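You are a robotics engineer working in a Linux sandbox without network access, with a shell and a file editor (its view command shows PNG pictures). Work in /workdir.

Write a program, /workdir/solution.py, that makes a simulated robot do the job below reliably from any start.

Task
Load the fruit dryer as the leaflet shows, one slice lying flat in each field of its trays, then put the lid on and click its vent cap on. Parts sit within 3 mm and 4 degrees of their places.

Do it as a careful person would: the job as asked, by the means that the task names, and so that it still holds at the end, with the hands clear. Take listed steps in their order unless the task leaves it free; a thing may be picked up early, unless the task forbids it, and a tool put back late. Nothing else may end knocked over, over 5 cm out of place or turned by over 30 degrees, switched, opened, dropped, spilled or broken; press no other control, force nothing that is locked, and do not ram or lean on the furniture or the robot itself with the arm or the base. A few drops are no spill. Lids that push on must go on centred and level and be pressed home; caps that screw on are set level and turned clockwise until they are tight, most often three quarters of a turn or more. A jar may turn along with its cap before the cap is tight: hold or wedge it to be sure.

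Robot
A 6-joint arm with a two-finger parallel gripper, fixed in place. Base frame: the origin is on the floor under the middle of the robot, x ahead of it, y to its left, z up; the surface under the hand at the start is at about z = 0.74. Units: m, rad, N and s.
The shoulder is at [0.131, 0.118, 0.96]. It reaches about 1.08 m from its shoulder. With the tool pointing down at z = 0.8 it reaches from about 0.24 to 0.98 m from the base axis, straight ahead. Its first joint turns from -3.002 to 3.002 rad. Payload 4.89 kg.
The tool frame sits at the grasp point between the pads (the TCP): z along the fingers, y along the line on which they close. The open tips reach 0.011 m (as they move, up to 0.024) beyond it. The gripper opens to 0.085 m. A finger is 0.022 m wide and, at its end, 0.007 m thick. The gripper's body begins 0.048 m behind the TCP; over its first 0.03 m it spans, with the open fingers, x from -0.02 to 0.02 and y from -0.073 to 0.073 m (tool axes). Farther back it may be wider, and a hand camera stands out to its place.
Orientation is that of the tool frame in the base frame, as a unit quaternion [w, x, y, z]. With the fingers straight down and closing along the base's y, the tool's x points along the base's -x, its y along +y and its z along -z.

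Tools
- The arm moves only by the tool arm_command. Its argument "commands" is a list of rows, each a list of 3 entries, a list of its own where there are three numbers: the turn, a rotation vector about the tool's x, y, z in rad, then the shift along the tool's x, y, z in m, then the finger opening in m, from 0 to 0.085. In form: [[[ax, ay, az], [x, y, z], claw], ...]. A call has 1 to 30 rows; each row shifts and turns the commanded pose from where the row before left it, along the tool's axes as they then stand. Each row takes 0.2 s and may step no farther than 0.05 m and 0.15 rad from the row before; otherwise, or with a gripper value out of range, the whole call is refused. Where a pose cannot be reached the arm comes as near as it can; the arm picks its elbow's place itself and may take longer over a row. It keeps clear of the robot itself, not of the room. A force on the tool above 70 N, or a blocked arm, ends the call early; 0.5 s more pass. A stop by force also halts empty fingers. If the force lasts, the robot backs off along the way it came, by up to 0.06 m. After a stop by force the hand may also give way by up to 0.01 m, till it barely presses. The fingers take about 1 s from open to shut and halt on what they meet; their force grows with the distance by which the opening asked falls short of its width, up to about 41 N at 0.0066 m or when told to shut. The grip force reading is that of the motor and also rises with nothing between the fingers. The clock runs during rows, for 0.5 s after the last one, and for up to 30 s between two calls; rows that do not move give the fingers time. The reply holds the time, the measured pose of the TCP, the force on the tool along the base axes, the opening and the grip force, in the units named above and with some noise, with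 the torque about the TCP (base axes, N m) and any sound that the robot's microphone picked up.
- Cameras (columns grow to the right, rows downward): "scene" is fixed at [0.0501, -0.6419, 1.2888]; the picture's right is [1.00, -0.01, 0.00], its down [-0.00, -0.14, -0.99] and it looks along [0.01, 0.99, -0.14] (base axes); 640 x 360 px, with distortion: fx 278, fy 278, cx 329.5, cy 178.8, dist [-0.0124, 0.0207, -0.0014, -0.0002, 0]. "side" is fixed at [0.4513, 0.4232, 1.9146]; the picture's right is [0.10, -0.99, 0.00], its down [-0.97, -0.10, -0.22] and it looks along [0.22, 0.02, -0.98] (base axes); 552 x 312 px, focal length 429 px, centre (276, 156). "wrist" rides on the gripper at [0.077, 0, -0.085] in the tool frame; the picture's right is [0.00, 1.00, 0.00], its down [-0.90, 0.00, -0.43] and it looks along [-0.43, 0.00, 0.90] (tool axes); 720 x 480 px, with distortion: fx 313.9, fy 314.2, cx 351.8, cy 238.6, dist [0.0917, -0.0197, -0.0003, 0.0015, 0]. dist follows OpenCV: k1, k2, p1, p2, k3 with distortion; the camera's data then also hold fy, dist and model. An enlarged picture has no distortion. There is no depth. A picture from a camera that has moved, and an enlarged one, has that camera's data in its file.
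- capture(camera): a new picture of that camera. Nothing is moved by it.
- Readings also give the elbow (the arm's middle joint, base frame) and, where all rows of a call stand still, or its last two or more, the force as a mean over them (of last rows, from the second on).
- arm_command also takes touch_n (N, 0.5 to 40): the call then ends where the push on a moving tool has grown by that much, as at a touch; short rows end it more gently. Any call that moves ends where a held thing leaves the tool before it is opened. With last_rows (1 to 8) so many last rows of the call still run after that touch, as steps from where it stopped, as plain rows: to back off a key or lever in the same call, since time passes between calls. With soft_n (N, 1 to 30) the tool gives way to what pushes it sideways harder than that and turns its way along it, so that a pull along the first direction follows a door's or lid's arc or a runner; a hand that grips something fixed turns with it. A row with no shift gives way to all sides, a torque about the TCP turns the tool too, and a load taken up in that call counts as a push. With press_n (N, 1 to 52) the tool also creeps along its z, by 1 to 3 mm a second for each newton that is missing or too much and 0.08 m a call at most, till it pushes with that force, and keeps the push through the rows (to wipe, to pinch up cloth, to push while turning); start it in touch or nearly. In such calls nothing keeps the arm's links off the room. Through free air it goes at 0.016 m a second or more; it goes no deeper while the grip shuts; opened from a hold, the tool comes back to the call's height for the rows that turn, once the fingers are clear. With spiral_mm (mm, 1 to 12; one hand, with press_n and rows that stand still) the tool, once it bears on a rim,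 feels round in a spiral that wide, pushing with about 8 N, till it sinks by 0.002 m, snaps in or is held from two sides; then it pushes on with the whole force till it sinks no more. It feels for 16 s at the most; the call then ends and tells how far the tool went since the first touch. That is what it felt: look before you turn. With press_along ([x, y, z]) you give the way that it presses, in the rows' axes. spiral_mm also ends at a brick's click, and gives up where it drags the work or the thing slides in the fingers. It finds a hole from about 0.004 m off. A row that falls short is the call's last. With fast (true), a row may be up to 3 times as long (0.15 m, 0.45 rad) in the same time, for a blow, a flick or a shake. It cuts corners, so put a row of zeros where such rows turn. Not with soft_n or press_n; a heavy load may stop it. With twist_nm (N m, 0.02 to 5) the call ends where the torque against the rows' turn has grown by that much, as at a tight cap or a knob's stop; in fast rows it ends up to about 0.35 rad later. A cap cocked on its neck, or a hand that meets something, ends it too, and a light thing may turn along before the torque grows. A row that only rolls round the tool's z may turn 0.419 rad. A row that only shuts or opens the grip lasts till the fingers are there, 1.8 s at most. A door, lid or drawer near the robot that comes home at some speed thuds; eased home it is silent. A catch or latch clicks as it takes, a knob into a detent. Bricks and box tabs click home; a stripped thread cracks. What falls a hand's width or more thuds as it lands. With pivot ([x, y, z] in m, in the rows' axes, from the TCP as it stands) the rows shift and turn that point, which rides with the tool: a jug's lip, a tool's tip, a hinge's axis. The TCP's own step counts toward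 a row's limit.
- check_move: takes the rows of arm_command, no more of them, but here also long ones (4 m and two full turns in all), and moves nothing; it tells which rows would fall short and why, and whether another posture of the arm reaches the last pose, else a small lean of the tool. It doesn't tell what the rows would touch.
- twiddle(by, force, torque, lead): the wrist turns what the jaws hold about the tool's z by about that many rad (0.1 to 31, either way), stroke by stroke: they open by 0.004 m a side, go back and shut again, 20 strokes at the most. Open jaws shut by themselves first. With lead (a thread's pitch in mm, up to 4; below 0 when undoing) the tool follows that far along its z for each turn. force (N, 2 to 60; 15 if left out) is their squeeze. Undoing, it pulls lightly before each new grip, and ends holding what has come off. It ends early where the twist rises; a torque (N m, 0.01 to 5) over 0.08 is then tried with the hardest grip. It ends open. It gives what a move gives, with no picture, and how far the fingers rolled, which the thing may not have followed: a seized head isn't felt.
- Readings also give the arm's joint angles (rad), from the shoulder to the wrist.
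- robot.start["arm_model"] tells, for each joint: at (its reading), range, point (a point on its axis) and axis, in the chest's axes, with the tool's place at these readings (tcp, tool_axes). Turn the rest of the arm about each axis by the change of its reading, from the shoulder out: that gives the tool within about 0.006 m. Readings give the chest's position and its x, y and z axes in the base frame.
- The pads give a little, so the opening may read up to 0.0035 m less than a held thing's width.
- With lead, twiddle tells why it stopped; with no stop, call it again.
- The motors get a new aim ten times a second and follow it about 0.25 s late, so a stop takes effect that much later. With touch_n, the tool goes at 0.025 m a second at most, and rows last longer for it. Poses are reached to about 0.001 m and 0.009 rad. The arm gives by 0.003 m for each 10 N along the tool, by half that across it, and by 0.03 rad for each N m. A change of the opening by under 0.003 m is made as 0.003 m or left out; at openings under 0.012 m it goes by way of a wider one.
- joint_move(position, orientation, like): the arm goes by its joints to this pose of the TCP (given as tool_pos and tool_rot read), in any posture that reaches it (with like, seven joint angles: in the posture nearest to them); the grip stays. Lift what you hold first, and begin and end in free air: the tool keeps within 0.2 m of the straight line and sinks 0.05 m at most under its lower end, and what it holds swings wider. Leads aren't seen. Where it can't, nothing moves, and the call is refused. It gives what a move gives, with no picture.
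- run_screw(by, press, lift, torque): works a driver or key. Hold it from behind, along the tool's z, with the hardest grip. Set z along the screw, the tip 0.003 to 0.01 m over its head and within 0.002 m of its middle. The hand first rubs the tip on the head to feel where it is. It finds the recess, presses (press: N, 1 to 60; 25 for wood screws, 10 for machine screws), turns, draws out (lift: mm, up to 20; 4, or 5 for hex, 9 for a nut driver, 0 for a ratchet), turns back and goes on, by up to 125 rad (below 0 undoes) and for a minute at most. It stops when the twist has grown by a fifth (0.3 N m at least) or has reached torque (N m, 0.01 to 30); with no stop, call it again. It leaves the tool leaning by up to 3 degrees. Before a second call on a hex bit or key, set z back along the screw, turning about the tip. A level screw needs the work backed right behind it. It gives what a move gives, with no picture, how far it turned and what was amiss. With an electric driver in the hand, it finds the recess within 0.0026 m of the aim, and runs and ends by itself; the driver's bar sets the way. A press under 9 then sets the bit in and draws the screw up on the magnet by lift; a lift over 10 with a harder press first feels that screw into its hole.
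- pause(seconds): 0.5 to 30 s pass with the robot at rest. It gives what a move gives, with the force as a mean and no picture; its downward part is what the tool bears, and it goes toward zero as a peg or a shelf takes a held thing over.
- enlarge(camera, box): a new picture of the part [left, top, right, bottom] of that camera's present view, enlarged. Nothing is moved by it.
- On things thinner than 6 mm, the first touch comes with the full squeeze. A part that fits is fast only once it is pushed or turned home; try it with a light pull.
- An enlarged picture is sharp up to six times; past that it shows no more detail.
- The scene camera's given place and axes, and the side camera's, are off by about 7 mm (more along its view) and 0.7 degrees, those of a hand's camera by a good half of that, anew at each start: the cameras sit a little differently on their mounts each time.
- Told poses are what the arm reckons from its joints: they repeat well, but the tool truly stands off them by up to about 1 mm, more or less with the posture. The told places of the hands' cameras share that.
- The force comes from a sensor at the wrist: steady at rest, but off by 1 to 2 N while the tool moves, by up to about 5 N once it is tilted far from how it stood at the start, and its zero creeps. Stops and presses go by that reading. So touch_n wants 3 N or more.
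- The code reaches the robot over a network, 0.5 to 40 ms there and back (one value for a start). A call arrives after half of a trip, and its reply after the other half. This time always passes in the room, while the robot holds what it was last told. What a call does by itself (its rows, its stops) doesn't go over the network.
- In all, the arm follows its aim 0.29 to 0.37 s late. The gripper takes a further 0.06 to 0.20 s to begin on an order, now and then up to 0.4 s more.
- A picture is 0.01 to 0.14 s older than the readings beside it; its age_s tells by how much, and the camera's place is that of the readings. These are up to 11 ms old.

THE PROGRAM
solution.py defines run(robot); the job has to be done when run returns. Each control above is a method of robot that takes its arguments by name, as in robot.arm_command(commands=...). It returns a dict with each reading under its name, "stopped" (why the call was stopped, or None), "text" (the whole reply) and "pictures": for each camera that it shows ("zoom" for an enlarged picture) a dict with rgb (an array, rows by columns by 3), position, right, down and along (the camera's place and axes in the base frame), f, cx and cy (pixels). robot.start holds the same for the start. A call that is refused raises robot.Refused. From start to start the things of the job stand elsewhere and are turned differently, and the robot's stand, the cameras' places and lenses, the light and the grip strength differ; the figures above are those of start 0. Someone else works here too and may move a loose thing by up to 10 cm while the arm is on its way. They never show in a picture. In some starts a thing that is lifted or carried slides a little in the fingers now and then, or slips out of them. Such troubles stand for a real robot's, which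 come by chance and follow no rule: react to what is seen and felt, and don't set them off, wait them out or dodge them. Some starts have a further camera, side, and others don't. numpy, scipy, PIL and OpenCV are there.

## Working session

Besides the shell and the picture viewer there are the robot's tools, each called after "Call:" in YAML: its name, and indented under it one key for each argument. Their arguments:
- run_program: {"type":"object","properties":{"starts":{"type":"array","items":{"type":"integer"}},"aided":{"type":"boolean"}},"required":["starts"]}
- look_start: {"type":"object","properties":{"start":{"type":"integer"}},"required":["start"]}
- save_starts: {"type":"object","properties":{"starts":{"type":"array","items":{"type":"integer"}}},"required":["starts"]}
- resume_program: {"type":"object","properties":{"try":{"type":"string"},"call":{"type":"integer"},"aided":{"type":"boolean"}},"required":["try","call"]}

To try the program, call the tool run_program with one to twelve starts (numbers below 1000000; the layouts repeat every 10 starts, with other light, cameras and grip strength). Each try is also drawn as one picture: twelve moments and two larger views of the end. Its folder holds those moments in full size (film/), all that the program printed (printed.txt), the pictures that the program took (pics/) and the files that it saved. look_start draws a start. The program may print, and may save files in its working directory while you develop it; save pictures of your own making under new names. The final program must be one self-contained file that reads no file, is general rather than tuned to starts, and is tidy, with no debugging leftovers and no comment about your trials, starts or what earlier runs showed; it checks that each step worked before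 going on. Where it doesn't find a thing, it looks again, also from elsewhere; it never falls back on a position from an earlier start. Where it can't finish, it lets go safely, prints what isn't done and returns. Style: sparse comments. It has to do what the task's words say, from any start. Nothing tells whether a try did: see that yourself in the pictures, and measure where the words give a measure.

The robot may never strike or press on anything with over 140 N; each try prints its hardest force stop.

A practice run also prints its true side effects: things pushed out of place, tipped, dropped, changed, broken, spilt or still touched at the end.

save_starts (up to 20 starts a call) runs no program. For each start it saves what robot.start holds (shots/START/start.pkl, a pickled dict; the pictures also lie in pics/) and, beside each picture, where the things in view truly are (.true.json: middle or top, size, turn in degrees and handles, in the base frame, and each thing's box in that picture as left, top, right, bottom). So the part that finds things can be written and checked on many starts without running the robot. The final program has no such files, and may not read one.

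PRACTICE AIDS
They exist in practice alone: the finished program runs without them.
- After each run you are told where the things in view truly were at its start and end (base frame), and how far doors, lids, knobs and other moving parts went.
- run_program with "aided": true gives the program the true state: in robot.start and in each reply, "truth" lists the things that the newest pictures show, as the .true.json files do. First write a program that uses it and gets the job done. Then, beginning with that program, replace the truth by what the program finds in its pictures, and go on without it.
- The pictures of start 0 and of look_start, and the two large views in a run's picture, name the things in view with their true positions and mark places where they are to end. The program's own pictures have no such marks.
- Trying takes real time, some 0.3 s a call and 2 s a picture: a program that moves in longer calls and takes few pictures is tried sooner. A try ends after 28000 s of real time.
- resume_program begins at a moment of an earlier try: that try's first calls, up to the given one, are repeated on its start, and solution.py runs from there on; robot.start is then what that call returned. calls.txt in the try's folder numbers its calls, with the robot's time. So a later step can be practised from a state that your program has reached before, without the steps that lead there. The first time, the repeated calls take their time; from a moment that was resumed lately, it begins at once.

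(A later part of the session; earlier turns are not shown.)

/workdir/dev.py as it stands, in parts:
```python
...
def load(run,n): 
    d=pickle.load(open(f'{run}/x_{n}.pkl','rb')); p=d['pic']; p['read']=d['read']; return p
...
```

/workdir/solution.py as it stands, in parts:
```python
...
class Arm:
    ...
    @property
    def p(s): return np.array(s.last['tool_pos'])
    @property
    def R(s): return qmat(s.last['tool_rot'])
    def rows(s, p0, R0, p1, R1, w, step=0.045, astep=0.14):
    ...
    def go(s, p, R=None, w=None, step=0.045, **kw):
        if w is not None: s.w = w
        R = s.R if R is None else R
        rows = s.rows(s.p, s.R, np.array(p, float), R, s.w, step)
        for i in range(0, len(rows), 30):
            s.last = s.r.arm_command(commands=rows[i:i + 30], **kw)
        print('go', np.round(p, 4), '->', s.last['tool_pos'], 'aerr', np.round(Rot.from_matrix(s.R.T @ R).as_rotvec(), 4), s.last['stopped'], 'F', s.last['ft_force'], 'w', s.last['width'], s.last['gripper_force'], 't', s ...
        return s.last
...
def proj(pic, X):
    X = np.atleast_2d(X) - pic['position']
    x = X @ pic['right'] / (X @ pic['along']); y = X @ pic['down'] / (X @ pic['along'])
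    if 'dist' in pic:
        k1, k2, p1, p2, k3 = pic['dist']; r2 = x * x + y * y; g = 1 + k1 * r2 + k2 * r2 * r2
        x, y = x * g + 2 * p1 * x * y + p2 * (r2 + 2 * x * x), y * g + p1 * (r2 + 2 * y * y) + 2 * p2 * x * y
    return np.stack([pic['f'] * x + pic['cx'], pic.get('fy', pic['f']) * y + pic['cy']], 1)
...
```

View /workdir/v/a.png

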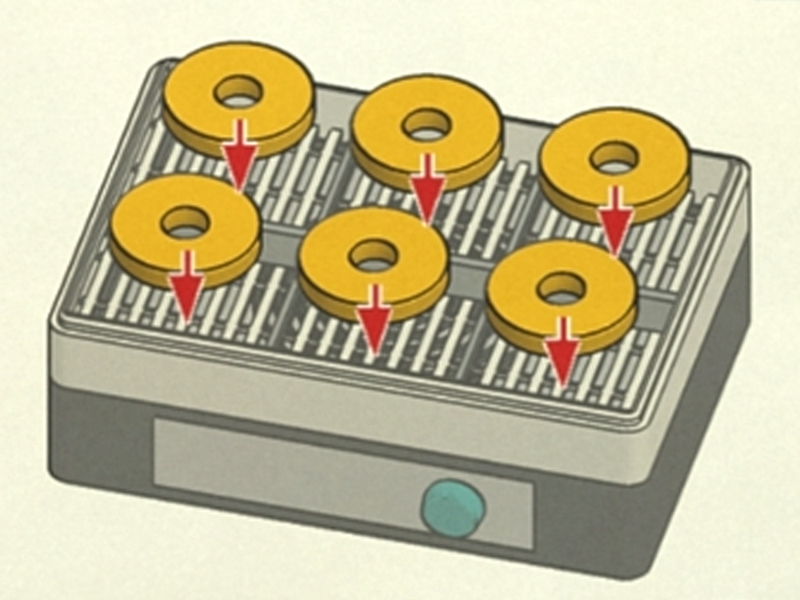

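```bash
cd /workdir; mkdir -p src; cat > src/a_geo.py <<'E'
"""Loads the fruit dryer as its leaflet shows, by the hand camera and by touch.

A part's frame lies in the middle of its underside, x along its long side.
The dryer's y points away from its knob. Poses are 4 x 4 matrices.
"""
from collections import namedtuple
from itertools import product

import cv2
import numpy as np
from scipy.optimize import least_squares
from scipy.spatial.transform import Rotation

HALF_LENGTH, HALF_WIDTH = 0.118, 0.082
BASE_HEIGHT, TRAY_PITCH, LIP = 0.058, 0.028, 0.005
FLOOR, RIB_TOP, SPINE_TOP = 0.009, 0.014, 0.026
RIB_AT, SPINE_WIDTH, WALL_WIDTH = 0.037, 0.006, 0.007
GLASS_TOP, NECK_TOP, NECK_RADIUS = 0.018, 0.036, 0.014
CAP_RADIUS, CAP_HEIGHT = 0.019, 0.020
SLICE_HEIGHT = 0.010
SLICE_RADIUS = {'pineapple': 0.029, 'orange': 0.028, 'kiwi': 0.023}

BACK_ROW = [(x, 0.039) for x in (-0.074, 0.0, 0.074)]
FRONT_ROW = [(x, -0.039) for x in (-0.074, 0.0, 0.074)]
LEAFLET = [
    dict.fromkeys(BACK_ROW + FRONT_ROW, 'pineapple'),
    {**dict.fromkeys(BACK_ROW, 'orange'), **dict.fromkeys(FRONT_ROW, 'kiwi')},
]

OPEN = 0.085
UP = np.array([0.0, 0.0, 1.0])


class Mishap(Exception):
    """A step went wrong; it may be tried again after a new look."""


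class Unfinished(Exception):
    """A step could not be done."""


# ---------------------------------------------------------------- geometry

def frame(position, rotation=np.eye(3)):
    pose = np.eye(4)
    pose[:3, :3], pose[:3, 3] = rotation, position
    return pose


def turn(vector):
    return cv2.Rodrigues(np.asarray(vector, float))[0]


def turn_vector(rotation):
    return Rotation.from_matrix(rotation).as_rotvec()


def level(position, yaw=0.0):
    return frame(position, turn(yaw * UP))


def carry(pose, points):
    return np.asarray(points) @ pose[:3, :3].T + pose[:3, 3]


def shifted(pose, shift):
    return frame(pose[:3, 3] + shift, pose[:3, :3])


def altered(pose, change):
    return frame(pose[:3, 3] + change[:3], turn(change[3:6]) @ pose[:3, :3])


def heading(angle):
    return np.array([np.cos(angle), np.sin(angle), 0.0])


def wrap(angle, period=2 * np.pi):
    return (angle + period / 2) % period - period / 2


def yaw_of(pose):
    return np.arctan2(pose[1, 0], pose[0, 0])


def tilt_of(pose):
    return np.arccos(np.clip(pose[2, 2], -1, 1))


def apart(a, b):
    return np.hypot(*(a[:2, 3] - b[:2, 3]))


def alike(pose, other):
    """Of the two ways to read a half-turn symmetric part, the one nearer to other."""
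    return pose if pose[:3, 0] @ other[:3, 0] >= 0 else pose @ level((0, 0, 0), np.pi)


def pointing(yaw, lean=0.0):
    """Fingers down, the camera looking along yaw, the tips leaning that way too."""
    return turn(yaw * UP) @ turn([0, -lean, 0]) @ np.diag([-1.0, 1.0, -1.0])


def tip_length(width):
    return np.interp(width, [0.007, 0.025, 0.0464, 0.0585, 0.0665, 0.085],
                     [0.0235, 0.0232, 0.021, 0.0189, 0.0168, 0.0102])


def hand_hulls(width):
    """Convex pieces of the fingers and the palm, in the tool frame."""
    inner, tip = width / 2, tip_length(width)
    pieces = [
        [(0.011, inner, inner + 0.0065, tip), (0.011, inner, inner + 0.0065, tip - 0.038)],
        [(0.0075, inner, inner + 0.012, tip - 0.004), (0.0075, inner, inner + 0.014, tip - 0.036)],
        [(0.019, inner - 0.001, inner + 0.016, tip - 0.038),
         (0.019, inner - 0.004, inner + 0.037, tip - 0.048),
         (0.019, 0.008, 0.066 + inner / 6, -0.075)],
        [(0.030, 0.0, 0.036, -0.066), (0.038, 0.0, 0.066, -0.1)],
    ]
    return [np.array([(sx * x, side * y, z) for x, near, far, z in piece
                      for y in (near, far) for sx in (-1, 1)])
            for piece in pieces for side in (-1, 1)]


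def hand_points(width):
    camera = np.array(list(product((0.05, 0.105), (-0.025, 0.025), (-0.065, -0.12))))
    points = []
    for hull in hand_hulls(width) + [camera]:
        first, second = np.triu_indices(len(hull))
        points += [hull[first] + share * (hull[second] - hull[first]) for share in (0, 1 / 3, 2 / 3)]
    return np.unique(np.vstack(points).round(4), axis=0)


Block = namedtuple('Block', 'pose half_x half_y height corner', defaults=[0.0])


def clearance(points, blocks):
    """The least distance from the points to the blocks; negative inside one."""
    least = np.inf
    for block in blocks:
        local = carry(np.linalg.inv(block.pose), points)
        out = np.abs(local[:, :2]) - (block.half_x, block.half_y) + block.corner
        beside = np.hypot(*np.maximum(out, 0).T) + np.minimum(out.max(1), 0) - block.corner
        least = min(least, np.maximum(beside, local[:, 2] - block.height).min())
    return least


def part_block(pose, height):
    return Block(pose, HALF_LENGTH, HALF_WIDTH, height, 0.008)


def round_block(pose, radius, height):
    return Block(pose, radius, radius, height, radius)


def tray_blocks(pose):
    rim, wall = TRAY_PITCH + LIP, WALL_WIDTH / 2
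    blocks = [part_block(pose, FLOOR), Block(pose, HALF_LENGTH, SPINE_WIDTH / 2, SPINE_TOP)]
    for side in (-1, 1):
        blocks += [Block(pose @ level((side * (HALF_LENGTH - wall), 0, 0)), wall, HALF_WIDTH, rim),
                   Block(pose @ level((0, side * (HALF_WIDTH - wall), 0)), HALF_LENGTH, wall, rim),
                   Block(pose @ level((side * RIB_AT, 0, 0)), 0.0015, HALF_WIDTH, RIB_TOP)]
    return blocks


E
cat > src/b_vis.py <<'E'
# ---------------------------------------------------------------- the parts' edges

# An edge's cue is how the Lab colour changes across it, outward; ANY takes any change.
LIGHTER, DARKER, ANY = (1, 0, 0), (-1, 0, 0), (0, 0, 0)
ALWAYS, FACING, AVERTED = (-9, 9), (0.1, 9), (-9, 0.1)


def edges(points, normals, z, cue, slant=ALWAYS, reach=1.0):
    """Rows of point, normal, cue, the slants of view that show it, and its search limit."""
    return np.array([[*point, z, *normal, 0, *cue, *slant, reach]
                     for point, normal in zip(points, normals)], float)


def bar(axis, at, side, half, z, cue, step=0.005, **options):
    along = np.linspace(-half, half, int(2 * half / step) + 1)
    order = slice(None, None, -1 if axis else 1)
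    return edges([(at, t)[order] for t in along], [(side, 0)[order]] * len(along), z, cue, **options)


def outline(inset, z, cue, **options):
    half = (HALF_LENGTH - inset, HALF_WIDTH - inset)
    return np.vstack([bar(axis, side * half[axis], side, half[1 - axis] - 0.009, z, cue, 0.003, **options)
                      for axis in (0, 1) for side in (-1, 1)])


def circle(radius, z, cue, count=60, **options):
    normals = np.array([heading(a)[:2] for a in np.arange(count) * 2 * np.pi / count])
    return edges(radius * normals, normals, z, cue, **options)


def slice_edges(kind, cue):
    radius = SLICE_RADIUS[kind] - 0.0003
    return np.vstack([circle(radius, SLICE_HEIGHT, cue, slant=AVERTED),
                      circle(radius, SLICE_HEIGHT, np.add(cue, DARKER) / 1.4, slant=FACING)])


GRILLE = np.vstack([circle(r, BASE_HEIGHT, ANY) for r in np.arange(0.008, 0.056, 0.002)])
BASE = np.vstack(
    [outline(0.010, BASE_HEIGHT, DARKER, slant=(-9, 0.45)),
     outline(0.007, BASE_HEIGHT + LIP, DARKER, slant=(0.75, 9))]
    + [circle(r + step, BASE_HEIGHT + 0.0005, cue, 40, reach=0.0035)
       for r in (0.028, 0.044, 0.052) for step, cue in ((0, DARKER), (0.004, LIGHTER))])
TRAY_RIM = np.vstack([outline(WALL_WIDTH, TRAY_PITCH + LIP, LIGHTER),
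                      outline(0, TRAY_PITCH, DARKER, slant=(-0.9, 9))])
TRAY = TRAY_RIM
LID_FRAME = np.vstack([outline(0, 0.016, (0, 0.3, 1)), outline(0.005, 0.016, (0, -0.3, -1))])
LID = np.vstack([outline(0, 0.016, ANY), circle(NECK_RADIUS, NECK_TOP, ANY, 30, reach=0.0025),
                 circle(NECK_RADIUS - 0.003, NECK_TOP, ANY, 30, reach=0.0025)])
CAP = np.vstack([circle(CAP_RADIUS - 0.0003, CAP_HEIGHT - 0.0007, (0, 1, 0.3), slant=(-9, 0)),
                 circle(CAP_RADIUS, 0, (0, 1, 0.3), slant=(0, 9))])
SLICES = {'pineapple': slice_edges('pineapple', (0, 0, -1)),
          'orange': slice_edges('orange', (0, -0.7, -0.7)),
          'kiwi': slice_edges('kiwi', (0, 0.7, -0.7))}

# How far a pose may be from its guess: x, y, z, then turns about them.
LYING = np.array([0.02, 0.02, 0.0003, 0.002, 0.002, 0.2])
LOOSE = np.array([0.02, 0.02, 0.02, 0.2, 0.2, 0.2])


# ---------------------------------------------------------------- vision

def tool_pose(reply):
    w, x, y, z = reply['tool_rot']
    return frame(reply['tool_pos'], Rotation.from_quat([x, y, z, w]).as_matrix())


def camera_pose(picture):
    axes = np.column_stack([picture[name] for name in ('right', 'down', 'along')])
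    return frame(picture['position'], Rotation.from_matrix(axes).as_matrix())


class View:
    """One picture of the hand camera."""

    def __init__(self, reply, mount, balance):
        picture = reply['pictures']['wrist']
        self.tool, self.told = tool_pose(reply), camera_pose(picture)
        self.pose = self.told @ mount
        self.focal = np.array([picture['f'], picture.get('fy', picture['f'])])
        self.centre = np.array([picture['cx'], picture['cy']])
        self.dist = picture.get('dist', np.zeros(5))
        rgb = picture['rgb'].astype(np.float32) * np.float32(balance)
        self.clear = np.zeros(rgb.shape[:2], np.uint8)
        self.clear[3:-3, 3:-3] = 1
        for hull in hand_hulls(reply['width']):
            self.hide(carry(self.tool, hull))
        self.rgb = rgb * np.float32(0.6 / max(np.percentile(rgb[self.clear > 0].mean(1), 85), 1))
        self.lab = cv2.cvtColor(np.clip(self.rgb, 0, 1), cv2.COLOR_RGB2Lab)
        smooth = cv2.GaussianBlur(self.lab, (0, 0), 0.8)
        self.slopes = [cv2.Sobel(smooth, cv2.CV_32F, dx, 1 - dx, scale=1 / 8) for dx in (1, 0)]

    def project(self, points, pose=None):
        pose = self.pose if pose is None else pose
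        local = (points - pose[:3, 3]) @ pose[:3, :3]
        x, y = np.moveaxis(local[..., :2] / np.maximum(local[..., 2:], 1e-3), -1, 0)
        k1, k2, p1, p2, k3 = self.dist
        r2 = np.minimum(x * x + y * y, 2.5)
        gain = 1 + r2 * (k1 + r2 * (k2 + r2 * k3))
        bent = np.stack([x * gain + 2 * p1 * x * y + p2 * (r2 + 2 * x * x),
                         y * gain + 2 * p2 * x * y + p1 * (r2 + 2 * y * y)], -1)
        return np.clip(bent * self.focal + self.centre, -5000, 5000)

    def hide(self, points):
        first, second = np.triu_indices(len(points))
        pixels = self.project((points[first] + points[second]) / 2)
        hull = cv2.convexHull(pixels.round().astype(np.int32))
        cv2.fillConvexPoly(self.clear, hull, 0)
        cv2.polylines(self.clear, [hull], True, 0, 5)

    @staticmethod
    def sample(image, pixels):
        grid = pixels.astype(np.float32)
        if grid.ndim == 2:
            return cv2.remap(image, grid[None], None, cv2.INTER_LINEAR)[0]
        return cv2.remap(image, grid, None, cv2.INTER_LINEAR)

    def shows(self, points):
        return self.sample(self.clear, self.project(np.atleast_2d(points))) > 0

    def colour(self, points):
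        """The colours at those of the points that are in view."""
        return self.sample(self.rgb, self.project(points))[self.shows(points)]

    def trace(self, model, pose, reach):
        """Looks across each visible edge point, up to reach, for the edge."""
        model = model[model[:, 11] >= reach]
        points, normals, axis = carry(pose, model[:, :3]), model[:, 3:6] @ pose[:3, :3].T, pose[:3, 2]
        eye = self.pose[:3, 3] - points
        slant = (eye * normals).sum(1) / np.maximum(eye @ axis, 1e-3)
        seen = (slant >= model[:, 9]) & (slant < model[:, 10]) & self.shows(points)
        if not seen.any():
            return Trace(np.zeros((0, 3)), np.zeros((0, 2)), np.zeros((0, 2)), 0)
        model, points, normals = model[seen], points[seen], normals[seen]
        pixels = self.project(points)
        along = self.project(points + 1e-3 * np.cross(axis, normals)) - pixels
        along /= np.linalg.norm(along, axis=1, keepdims=True) + 1e-9
        across = along[:, ::-1] * (1, -1)
        scale = ((self.project(points + 1e-3 * normals) - pixels) * across).sum(1) * 1e3
        across *= np.sign(scale)[:, None]
        steps = np.linspace(-1, 1, 41 if reach > 0.004 else 21)
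        span = np.maximum(np.abs(scale) * reach, 2)[:, None] * across
        grid = pixels[:, None] + steps[:, None] * span[:, None]
        slope = sum(self.sample(image, grid + shift * along[:, None]) * across[:, None, i:i + 1]
                    for i, image in enumerate(self.slopes) for shift in (-1.5, 0, 1.5)) / 3
        cue = model[:, None, 6:9]
        strength = np.where(cue.any(2), (slope * cue).sum(2), np.linalg.norm(slope, axis=2))
        middle = strength[:, 1:-1]
        peak = (middle >= strength[:, :-2]) & (middle > strength[:, 2:]) & (middle > 0.6)
        peak &= self.sample(self.clear, grid[:, 1:-1]) > 0
        rank = peak * np.sqrt(np.abs(middle)) * (1 - 0.5 * steps[1:-1] ** 2)
        found = np.flatnonzero(rank.any(1))
        best = rank[found].argmax(1) + 1
        before, top, after = (strength[found, best + k] for k in (-1, 0, 1))
        offset = steps[best] + (steps[1] - steps[0]) * (before - after) / (2 * (before - 2 * top + after))
        return Trace(model[found, :3], pixels[found] + offset[:, None] * span[found], across[found], len(model))

    def misfit(self, trace, pose, camera=None):
        return ((self.project(carry(pose, trace.points), camera) - trace.pixels) * trace.across).sum(1)

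    def plan(self, z, around, span, cell):
        """The picture laid on the plane at height z, and where it shows that plane."""
        steps = np.arange(-int(span / cell) * 2, int(span / cell) * 2) * cell / 2 + cell / 4
        x, y = np.meshgrid(around[0] + steps, around[1] + steps, indexing='ij')
        pixels = self.project(np.dstack([x, y, np.full_like(x, z)]))
        lab, clear = (cv2.resize(self.sample(image, pixels), None, fx=0.5, fy=0.5, interpolation=cv2.INTER_AREA)
                      for image in (self.lab, self.clear))
        return lab, cv2.erode(clear, np.ones((5, 5))), np.array(around[:2]) + steps[0] + cell / 4

    def scan(self, model, z, yaws=(0.0,), around=None, span=0.5, count=4, weights=(1, 1, 1)):
        """Level poses at height z where the model's edges fit best, with their scores."""
        cell, top = 0.002, np.median(model[:, 2])
        if around is None:
            around = self.pose[:3, 3] + self.pose[:3, 2] * 0.6 * (self.pose[2, 3] - z)
        lab, clear, origin = self.plan(z + top, around, span, cell)
        lab = cv2.GaussianBlur(lab * np.float32(weights), (0, 0), 0.6)
        dx, dy = (cv2.Sobel(lab, cv2.CV_32F, 1 - i, i, scale=1 / 8) for i in (1, 0))
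        cue = model[0, 6:9]
        if cue.any():
            first, second = (d @ np.float32(cue) for d in (dx, dy))
            size = np.hypot(first, second) + 1.0
        else:
            first, second = (dx * dx - dy * dy).sum(2), 2 * (dx * dy).sum(2)
            size = (dx * dx + dy * dy).sum(2) + 1.0
        fields = [field * clear / size for field in (first, second)]
        half = int(np.hypot(*model[:, :2].T).max() / cell) + 2
        best, best_yaw = np.full(clear.shape, -1.0), np.zeros(clear.shape)
        for yaw in yaws:
            cells = tuple((carry(level((0, 0, 0), yaw), model[:, :3])[:, :2] / cell + half).round().astype(int).T)
            angle = (np.arctan2(model[:, 4], model[:, 3]) + yaw) * (1 if cue.any() else 2)
            sign = np.sign(model[:, 6:9] @ cue) if cue.any() else 1
            score = 0
            for field, part in zip(fields, (np.cos(angle), np.sin(angle))):
                kernel = np.zeros((2 * half + 1,) * 2, np.float32)
                np.add.at(kernel, cells, sign * part / len(model))
                score = score + cv2.filter2D(field, -1, kernel, borderType=cv2.BORDER_CONSTANT)
            best_yaw[score > best] = yaw
            best = np.maximum(best, score)
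        places = []
        for _ in range(count):
            row, column = np.unravel_index(best.argmax(), best.shape)
            place = (*(origin + cell * np.array([row, column])), z)
            places.append((best[row, column], level(place, best_yaw[row, column])))
            cv2.circle(best, (int(column), int(row)), half // 2, -1, -1)
        return places


Trace = namedtuple('Trace', 'points pixels across seen')
Fit = namedtuple('Fit', 'pose support seen spread')


def fit(views, model, guess, leeway, reach=0.006):
    """The pose near the guess that lays the model's edges on those in the views."""
    change, information = np.zeros(6), np.diag(leeway ** -2.0)
    for reach in [r for r in (0.012, 0.008, 0.005, 0.003, 0.003, 0.002, 0.0012) if r <= reach]:
        traces = [view.trace(model, altered(guess, change), reach) for view in views]
        count = sum(len(trace.points) for trace in traces)
        if count < 8:
            return Fit(guess, 0.0, 0, np.inf)

        def misfit(values):
            pose = altered(guess, values)
            return np.concatenate([view.misfit(trace, pose) for view, trace in zip(views, traces)])

        for softness in (600 * reach, 400 * reach, 250 * reach, 250 * reach):
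            errors = misfit(change)
            slopes = np.column_stack([(misfit(change + step) - errors) / 1e-6 for step in 1e-6 * np.eye(6)])
            weighted = slopes.T * min(4.0, 200 / count) / (1 + (errors / max(softness, 0.6)) ** 2)
            information = weighted @ slopes + np.diag(leeway ** -2.0)
            change -= np.linalg.solve(information, weighted @ errors + change / leeway ** 2)
    seen = sum(trace.seen for trace in traces)
    spread = np.sqrt(np.linalg.eigvalsh(np.linalg.inv(information)[:2, :2]).max())
    return Fit(altered(guess, change), (np.abs(misfit(change)) < 1).sum() / seen, seen, spread)


def disc(pose, radii, z):
    return carry(pose, [r * heading(a) + z * UP for r in radii for a in np.arange(24) * np.pi / 12])


def tint(colours):
    """Logarithms of red over green and of green over blue."""
    return -np.diff(np.log(np.maximum(colours, 0) + 0.02), axis=-1)


def fruit_at(view, pose):
    """The kind of fruit by the colour of its flesh, leaving out glare."""
    tints = tint(view.colour(disc(pose, (0.013, 0.016, 0.019), SLICE_HEIGHT)))
    if len(tints) < 36:
        return None
    richness = np.hypot(*tints.T)
    red, yellow = np.median(tints[richness >= np.median(richness)], axis=0)
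    hue = np.degrees(np.arctan2(yellow, red))
    if np.hypot(red, yellow) < 0.3 or not 20 < hue < 140:
        return None
    return 'orange' if hue < 66 else 'pineapple' if hue < 94 else 'kiwi'


E
cat > build.py <<'E'
import sys,glob
src=''.join(open(f).read() for f in sorted(glob.glob('src/[a-y]_*.py'))).rstrip()+'\n'
open('core.py','w').write(src)
extra=''.join(open(f).read() for f in sys.argv[1:])
open('solution.py','w').write(src+extra)
E
cat > dv.py <<'E'
import pickle,time,glob,json,sys
from core import *
import core
np.set_printoptions(precision=4,suppress=True,linewidth=200)
def xview(run,n,mount=None):
    d=pickle.load(open(f'runs/{run}/x_{n}.pkl','rb')); r=dict(d['read']); r['pictures']={'wrist':d['pic']}
    for k in ('tool_pos','tool_rot','width'):
        if k not in r: r[k]=d['last'][k]
    if mount is None: c=np.load('c0.npy'); mount=frame(c[:3],turn(c[3:6]))
    return View(r,mount,np.ones(3))
def draw(v,items=(),k=1):
    im=np.clip(v.rgb*255*1.2,0,255).astype(np.uint8).copy()
    im[cv2.morphologyEx(v.clear,cv2.MORPH_GRADIENT,np.ones((2,2)))>0]=(0,120,255)
    im=cv2.resize(im,None,fx=k,fy=k,interpolation=cv2.INTER_CUBIC)
    for model,pose in items:
        for p in v.project(carry(pose,model[:,:3])): cv2.circle(im,tuple(((p+.5)*k-.5).round().astype(int)),0,(255,0,0),-1)
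        t=v.trace(model,pose,0.0012)
        for p,e in zip(t.pixels,v.misfit(t,pose)): cv2.circle(im,tuple(((p+.5)*k-.5).round().astype(int)),1,(0,255,0) if abs(e)<1 else (255,0,255),-1)
    return im
def sheet(ims,cols=2,w=720,out='v/a.png'):
    ims=[cv2.resize(i,(w,w*i.shape[0]//i.shape[1]),interpolation=cv2.INTER_AREA) for i in ims]
    while len(ims)%cols: ims.append(np.zeros_like(ims[0]))
    cv2.imwrite(out,np.vstack([np.hstack(ims[i:i+cols]) for i in range(0,len(ims),cols)])[...,::-1])
def ps(p): return f'[{p[0,3]:.4f} {p[1,3]:.4f} {p[2,3]:.4f} yaw {np.degrees(yaw_of(p)):.2f} tilt {np.degrees(tilt_of(p)):.2f}]'
def fs(f): return f'{ps(f.pose)} sup {f.support:.2f} n {f.seen} sp {f.spread*1e3:.2f}'
E
python3 build.py; cat > /tmp/t.py <<'E'
import sys; sys.path.insert(0,'/workdir')
from dv import *
print(xview('003_start0','over').tool, pickle.load(open('runs/003_start0/x_over.pkl','rb'))['read'].keys())
v=xview('003_start0','over'); Y=np.radians(np.arange(-180,0,3)); it=[]
for nm,m,fm,yw in (('base',GRILLE,None,(0,)),('tray',TRAY_RIM,TRAY,Y),('lid',LID_FRAME,LID,Y)):
    t=time.time(); r=v.scan(m,0.74,yw); print(nm,round(time.time()-t,2))
    for s,p in r:
        f=fit([v],fm,p,LYING) if fm is not None else None
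        print('  ',round(s,2),ps(p),fs(f) if f else '')
        if f and f.support>0.5: it.append((fm,f.pose))
ims=[draw(v,it)]
B=level((0.769,0.4496,0.74),np.radians(-95))
for n in 'ABC': print('base',fs(fit([xview('004_start0','base'+n)],BASE,B,LOOSE)))
for n in 'ABC': print('tray',fs(fit([xview('004_start0','tray'+n)],TRAY,level((0.564,0.706,0.74),np.radians(-89)),LOOSE)))
for n in 'ABC': print('lid',fs(fit([xview('004_start0','lid'+n)],LID,level((0.568,0.44,0.74),np.radians(-90)),LOOSE)))
T=shifted(B,0.058*UP)
for run,n in [('006_start0',n) for n in ('trayon','sliceover0','slicedown0','sliceafter0','sliceover1','sliceafter1','sliceover2','sliceafter2')]+[('007_start0',n) for n in ('c0','c1','s0','s1')]:
    v=xview(run,n); f=fit([v],TRAY,T,LYING); print(n,fs(f))
    if n in ('sliceover0','c1'): ims.append(draw(v,[(TRAY,f.pose)]))
v=xview('006_start0','trayover'); f=fit([v],TRAY,shifted(B,0.0955*UP),LOOSE); print('held',fs(f)); ims.append(draw(v,[(TRAY,f.pose)]))
v=xview('007_start0','l2'); f=fit([v],LID,shifted(B,0.133*UP),LOOSE); g=fit([v],TRAY,shifted(B,0.086*UP),LYING); print('held',fs(f),fs(g)); ims.append(draw(v,[(LID,f.pose),(TRAY,g.pose)]))
v=xview('007_start0','l3'); f=fit([v],LID,shifted(B,0.114*UP),LOOSE); print('on',fs(f)); ims.append(draw(v,[(LID,f.pose)]))
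sheet(ims,2,720)
E
python3 /tmp/t.py
```

```text
[[-1.     -0.002   0.004   0.6005]
 [-0.002   1.      0.002   0.4194]
 [-0.004   0.002  -1.      1.0511]
 [ 0.      0.      0.      1.    ]] dict_keys(['stopped', 'text', 'taken', 'truth'])
base 0.26
   0.87 [0.7710 0.4518 0.7400 yaw 0.00 tilt 0.00] 
   0.52 [0.6910 0.2778 0.7400 yaw 0.00 tilt 0.00] 
   0.51 [0.7670 0.1258 0.7400 yaw 0.00 tilt 0.00] 
   0.51 [0.6150 0.2778 0.7400 yaw 0.00 tilt 0.00] 
tray 1.1
   0.63 [0.7630 0.7198 0.7400 yaw -90.00 tilt 0.00] [0.7611 0.7178 0.7400 yaw -88.61 tilt 0.04] sup 0.95 n 335 sp 0.33
   0.61 [0.5610 0.7098 0.7400 yaw -87.00 tilt 0.00] [0.5615 0.7071 0.7399 yaw -88.21 tilt 0.03] sup 0.99 n 345 sp 0.24
   0.54 [0.5830 0.1878 0.7400 yaw -90.00 tilt 0.00] [0.5839 0.1898 0.7399 yaw -90.07 tilt 0.00] sup 0.38 n 413 sp 0.22
   0.53 [0.5650 0.6218 0.7400 yaw -87.00 tilt 0.00] [0.5642 0.6212 0.7400 yaw -88.28 tilt 0.01] sup 0.58 n 472 sp 0.32
lid 1.09
   0.52 [0.5670 0.4398 0.7400 yaw -90.00 tilt 0.00] [0.5673 0.4407 0.7398 yaw -89.50 tilt 0.06] sup 0.94 n 304 sp 0.14
   0.24 [0.5670 0.5518 0.7400 yaw -90.00 tilt 0.00] [0.5674 0.5526 0.7399 yaw -90.42 tilt 0.03] sup 0.50 n 304 sp 0.27
   0.24 [0.7250 0.4178 0.7400 yaw -90.00 tilt 0.00] [0.7260 0.4216 0.7400 yaw -89.75 tilt 0.03] sup 0.50 n 304 sp 0.23
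   0.23 [0.5850 0.2098 0.7400 yaw -90.00 tilt 0.00] [0.5833 0.2097 0.7400 yaw -90.05 tilt 0.04] sup 0.43 n 304 sp 0.19
base [0.7687 0.4497 0.7403 yaw -94.99 tilt 0.01] sup 0.98 n 448 sp 0.22
base [0.7692 0.4499 0.7404 yaw -95.03 tilt 0.21] sup 0.98 n 460 sp 0.27
base [0.7690 0.4495 0.7397 yaw -95.03 tilt 0.41] sup 0.93 n 462 sp 0.54
tray [0.5632 0.7061 0.7400 yaw -88.24 tilt 0.25] sup 1.00 n 434 sp 0.16
tray [0.5635 0.7061 0.7398 yaw -88.24 tilt 0.13] sup 0.90 n 423 sp 0.08
tray [0.5613 0.7059 0.7391 yaw -88.29 tilt 0.70] sup 0.92 n 333 sp 0.96
lid [0.5672 0.4403 0.7400 yaw -89.57 tilt 0.07] sup 1.00 n 290 sp 0.10
lid [0.5672 0.4401 0.7394 yaw -89.92 tilt 0.89] sup 0.82 n 287 sp 0.11
lid [0.5663 0.4408 0.7413 yaw -89.40 tilt 0.89] sup 0.88 n 304 sp 0.44
trayon [0.7697 0.4498 0.7984 yaw -95.01 tilt 0.04] sup 1.00 n 284 sp 0.08
sliceover0 [0.7670 0.4480 0.7987 yaw -94.98 tilt 0.11] sup 0.60 n 181 sp 0.10
slicedown0 [0.7688 0.4470 0.7980 yaw -95.00 tilt 0.01] sup 0.48 n 86 sp 0.17
sliceafter0 [0.7678 0.4499 0.7988 yaw -95.16 tilt 0.16] sup 0.57 n 249 sp 0.11
sliceover1 [0.7695 0.4492 0.7979 yaw -95.04 tilt 0.05] sup 0.63 n 257 sp 0.10
sliceafter1 [0.7695 0.4495 0.7982 yaw -94.95 tilt 0.01] sup 0.75 n 305 sp 0.10
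sliceover2 [0.7689 0.4496 0.7976 yaw -94.89 tilt 0.10] sup 0.65 n 262 sp 0.08
sliceafter2 [0.7697 0.4489 0.7983 yaw -94.18 tilt 0.05] sup 0.87 n 350 sp 0.10
c0 [0.7707 0.4491 0.7978 yaw -94.26 tilt 0.06] sup 0.73 n 189 sp 0.18
c1 [0.7696 0.4494 0.7993 yaw -94.33 tilt 0.20] sup 0.68 n 189 sp 0.17
s0 [0.7689 0.4503 0.7989 yaw -94.31 tilt 0.20] sup 0.59 n 247 sp 0.10
s1 [0.7690 0.4505 0.7990 yaw -94.31 tilt 0.22] sup 0.58 n 248 sp 0.10
held [0.7692 0.4479 0.8353 yaw -94.74 tilt 0.37] sup 0.95 n 151 sp 19.13
held [0.7688 0.4424 0.8729 yaw -94.60 tilt 2.85] sup 0.83 n 185 sp 0.17 [0.7709 0.4484 0.8258 yaw -94.63 tilt 0.01] sup 0.69 n 322 sp 0.13
on [0.7693 0.4497 0.8546 yaw -94.49 tilt 0.14] sup 0.93 n 287 sp 0.10
```

View /workdir/v/a.png

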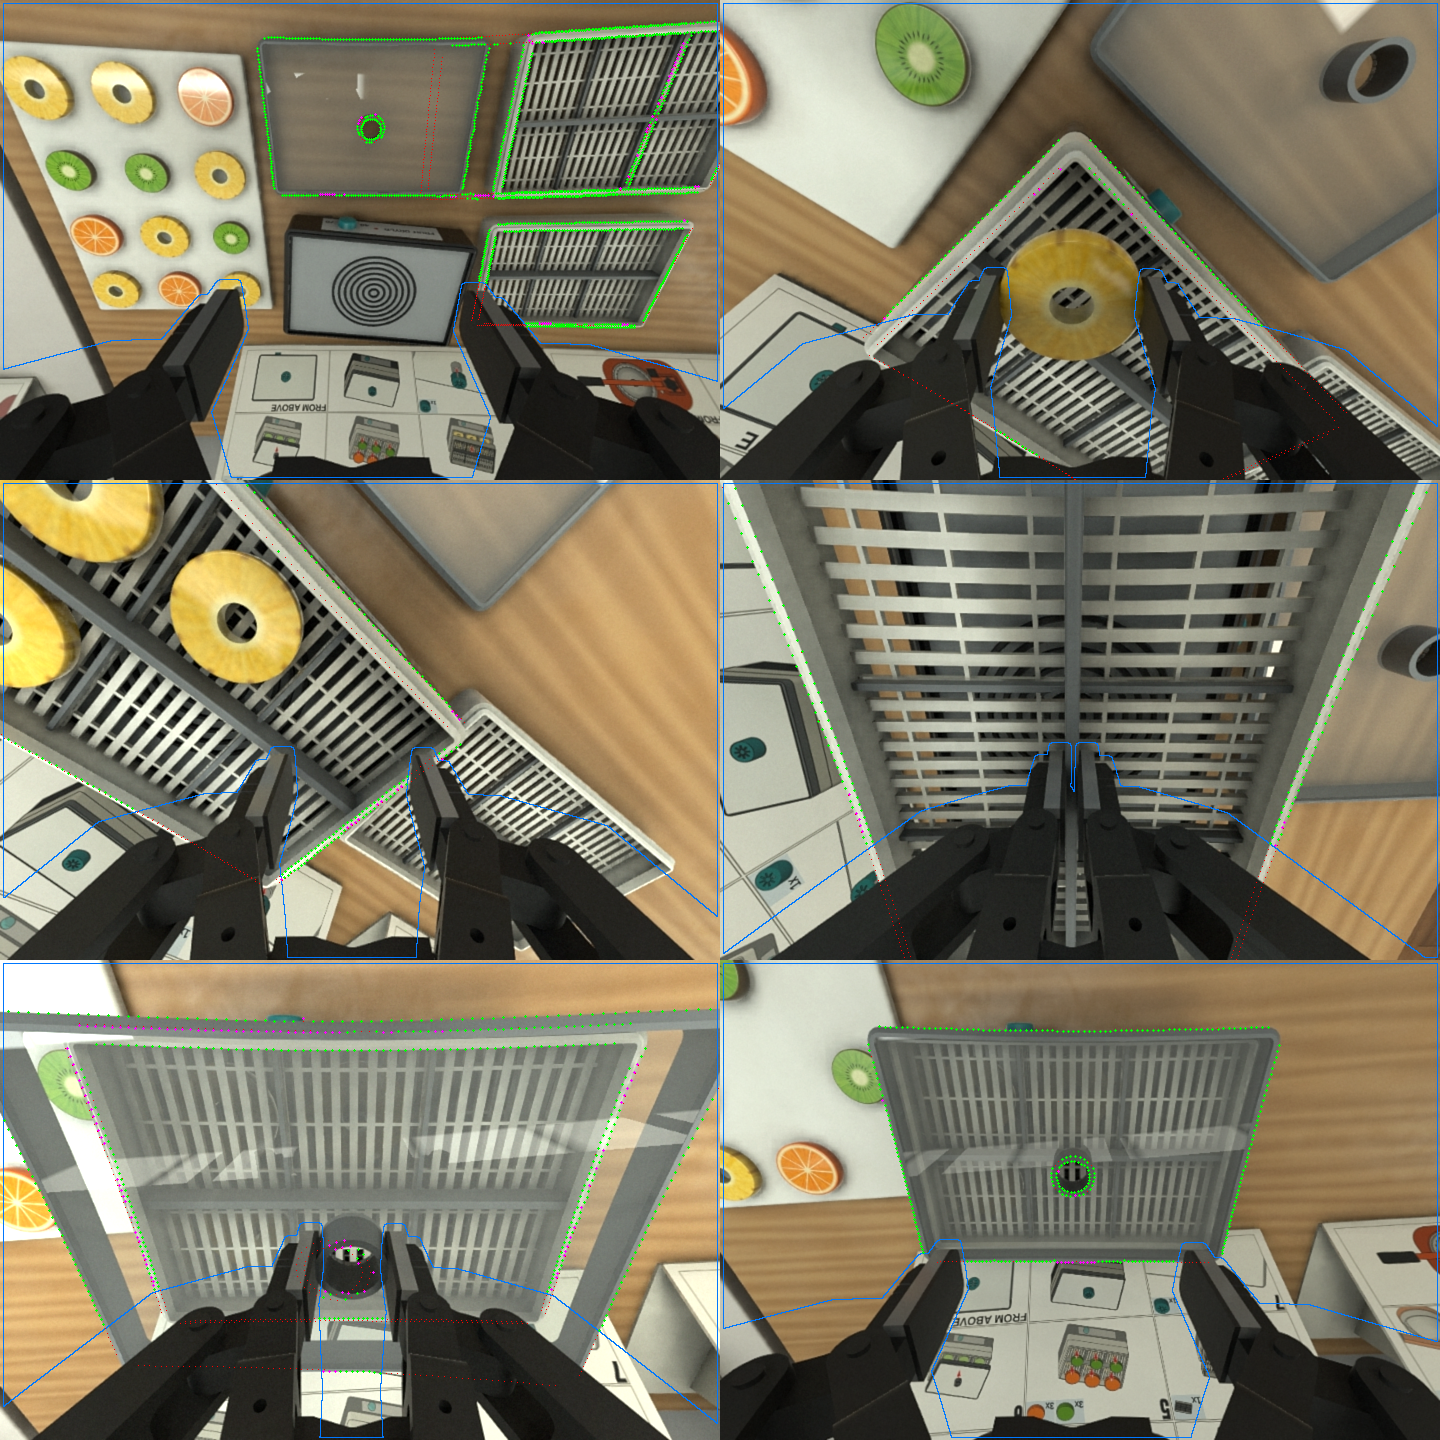

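```bash
cd /workdir; ls; cat src/a_geo.py
```

```text
build.py
c0.npy
core.py
dev.py
dv.py
lib0.py
mont.py
pics
runs
shots
solution.py
src
start0
v
"""Loads the fruit dryer as its leaflet shows, by the hand camera and by touch.

A part's frame lies in the middle of its underside, x along its long side.
The dryer's y points away from its knob. Poses are 4 x 4 matrices.
"""
from collections import namedtuple
from itertools import product

import cv2
import numpy as np
from scipy.optimize import least_squares
from scipy.spatial.transform import Rotation

HALF_LENGTH, HALF_WIDTH = 0.118, 0.082
BASE_HEIGHT, TRAY_PITCH, LIP = 0.058, 0.028, 0.005
FLOOR, RIB_TOP, SPINE_TOP = 0.009, 0.014, 0.026
RIB_AT, SPINE_WIDTH, WALL_WIDTH = 0.037, 0.006, 0.007
GLASS_TOP, NECK_TOP, NECK_RADIUS = 0.018, 0.036, 0.014
CAP_RADIUS, CAP_HEIGHT = 0.019, 0.020
SLICE_HEIGHT = 0.010
SLICE_RADIUS = {'pineapple': 0.029, 'orange': 0.028, 'kiwi': 0.023}

BACK_ROW = [(x, 0.039) for x in (-0.074, 0.0, 0.074)]
FRONT_ROW = [(x, -0.039) for x in (-0.074, 0.0, 0.074)]
LEAFLET = [
    dict.fromkeys(BACK_ROW + FRONT_ROW, 'pineapple'),
    {**dict.fromkeys(BACK_ROW, 'orange'), **dict.fromkeys(FRONT_ROW, 'kiwi')},
]

OPEN = 0.085
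UP = np.array([0.0, 0.0, 1.0])


class Mishap(Exception):
    """A step went wrong; it may be tried again after a new look."""


class Unfinished(Exception):
    """A step could not be done."""


# ---------------------------------------------------------------- geometry

def frame(position, rotation=np.eye(3)):
    pose = np.eye(4)
    pose[:3, :3], pose[:3, 3] = rotation, position
    return pose


def turn(vector):
    return cv2.Rodrigues(np.asarray(vector, float))[0]


def turn_vector(rotation):
    return Rotation.from_matrix(rotation).as_rotvec()


def level(position, yaw=0.0):
    return frame(position, turn(yaw * UP))


def carry(pose, points):
    return np.asarray(points) @ pose[:3, :3].T + pose[:3, 3]


def shifted(pose, shift):
    return frame(pose[:3, 3] + shift, pose[:3, :3])


def altered(pose, change):
    return frame(pose[:3, 3] + change[:3], turn(change[3:6]) @ pose[:3, :3])


def heading(angle):
    return np.array([np.cos(angle), np.sin(angle), 0.0])


def wrap(angle, period=2 * np.pi):
    return (angle + period / 2) % period - period / 2


def yaw_of(pose):
    return np.arctan2(pose[1, 0], pose[0, 0])


def tilt_of(pose):
    return np.arccos(np.clip(pose[2, 2], -1, 1))


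def apart(a, b):
    return np.hypot(*(a[:2, 3] - b[:2, 3]))


def alike(pose, other):
    """Of the two ways to read a half-turn symmetric part, the one nearer to other."""
    return pose if pose[:3, 0] @ other[:3, 0] >= 0 else pose @ level((0, 0, 0), np.pi)


def pointing(yaw, lean=0.0):
    """Fingers down, the camera looking along yaw, the tips leaning that way too."""
    return turn(yaw * UP) @ turn([0, -lean, 0]) @ np.diag([-1.0, 1.0, -1.0])


def tip_length(width):
    return np.interp(width, [0.007, 0.025, 0.0464, 0.0585, 0.0665, 0.085],
                     [0.0235, 0.0232, 0.021, 0.0189, 0.0168, 0.0102])


def hand_hulls(width):
    """Convex pieces of the fingers and the palm, in the tool frame."""
    inner, tip = width / 2, tip_length(width)
    pieces = [
        [(0.011, inner, inner + 0.0065, tip), (0.011, inner, inner + 0.0065, tip - 0.038)],
        [(0.0075, inner, inner + 0.012, tip - 0.004), (0.0075, inner, inner + 0.014, tip - 0.036)],
        [(0.019, inner - 0.001, inner + 0.016, tip - 0.038),
         (0.019, inner - 0.004, inner + 0.037, tip - 0.048),
         (0.019, 0.008, 0.066 + inner / 6, -0.075)],
        [(0.030, 0.0, 0.036, -0.066), (0.038, 0.0, 0.066, -0.1)],
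    ]
    return [np.array([(sx * x, side * y, z) for x, near, far, z in piece
                      for y in (near, far) for sx in (-1, 1)])
            for piece in pieces for side in (-1, 1)]


def hand_points(width):
    camera = np.array(list(product((0.05, 0.105), (-0.025, 0.025), (-0.065, -0.12))))
    points = []
    for hull in hand_hulls(width) + [camera]:
        first, second = np.triu_indices(len(hull))
        points += [hull[first] + share * (hull[second] - hull[first]) for share in (0, 1 / 3, 2 / 3)]
    return np.unique(np.vstack(points).round(4), axis=0)


Block = namedtuple('Block', 'pose half_x half_y height corner', defaults=[0.0])


def clearance(points, blocks):
    """The least distance from the points to the blocks; negative inside one."""
    least = np.inf
    for block in blocks:
        local = carry(np.linalg.inv(block.pose), points)
        out = np.abs(local[:, :2]) - (block.half_x, block.half_y) + block.corner
        beside = np.hypot(*np.maximum(out, 0).T) + np.minimum(out.max(1), 0) - block.corner
        least = min(least, np.maximum(beside, local[:, 2] - block.height).min())
    return least


def part_block(pose, height):
    return Block(pose, HALF_LENGTH, HALF_WIDTH, height, 0.008)


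def round_block(pose, radius, height):
    return Block(pose, radius, radius, height, radius)


def tray_blocks(pose):
    rim, wall = TRAY_PITCH + LIP, WALL_WIDTH / 2
    blocks = [part_block(pose, FLOOR), Block(pose, HALF_LENGTH, SPINE_WIDTH / 2, SPINE_TOP)]
    for side in (-1, 1):
        blocks += [Block(pose @ level((side * (HALF_LENGTH - wall), 0, 0)), wall, HALF_WIDTH, rim),
                   Block(pose @ level((0, side * (HALF_WIDTH - wall), 0)), HALF_LENGTH, wall, rim),
                   Block(pose @ level((side * RIB_AT, 0, 0)), 0.0015, HALF_WIDTH, RIB_TOP)]
    return blocks
```

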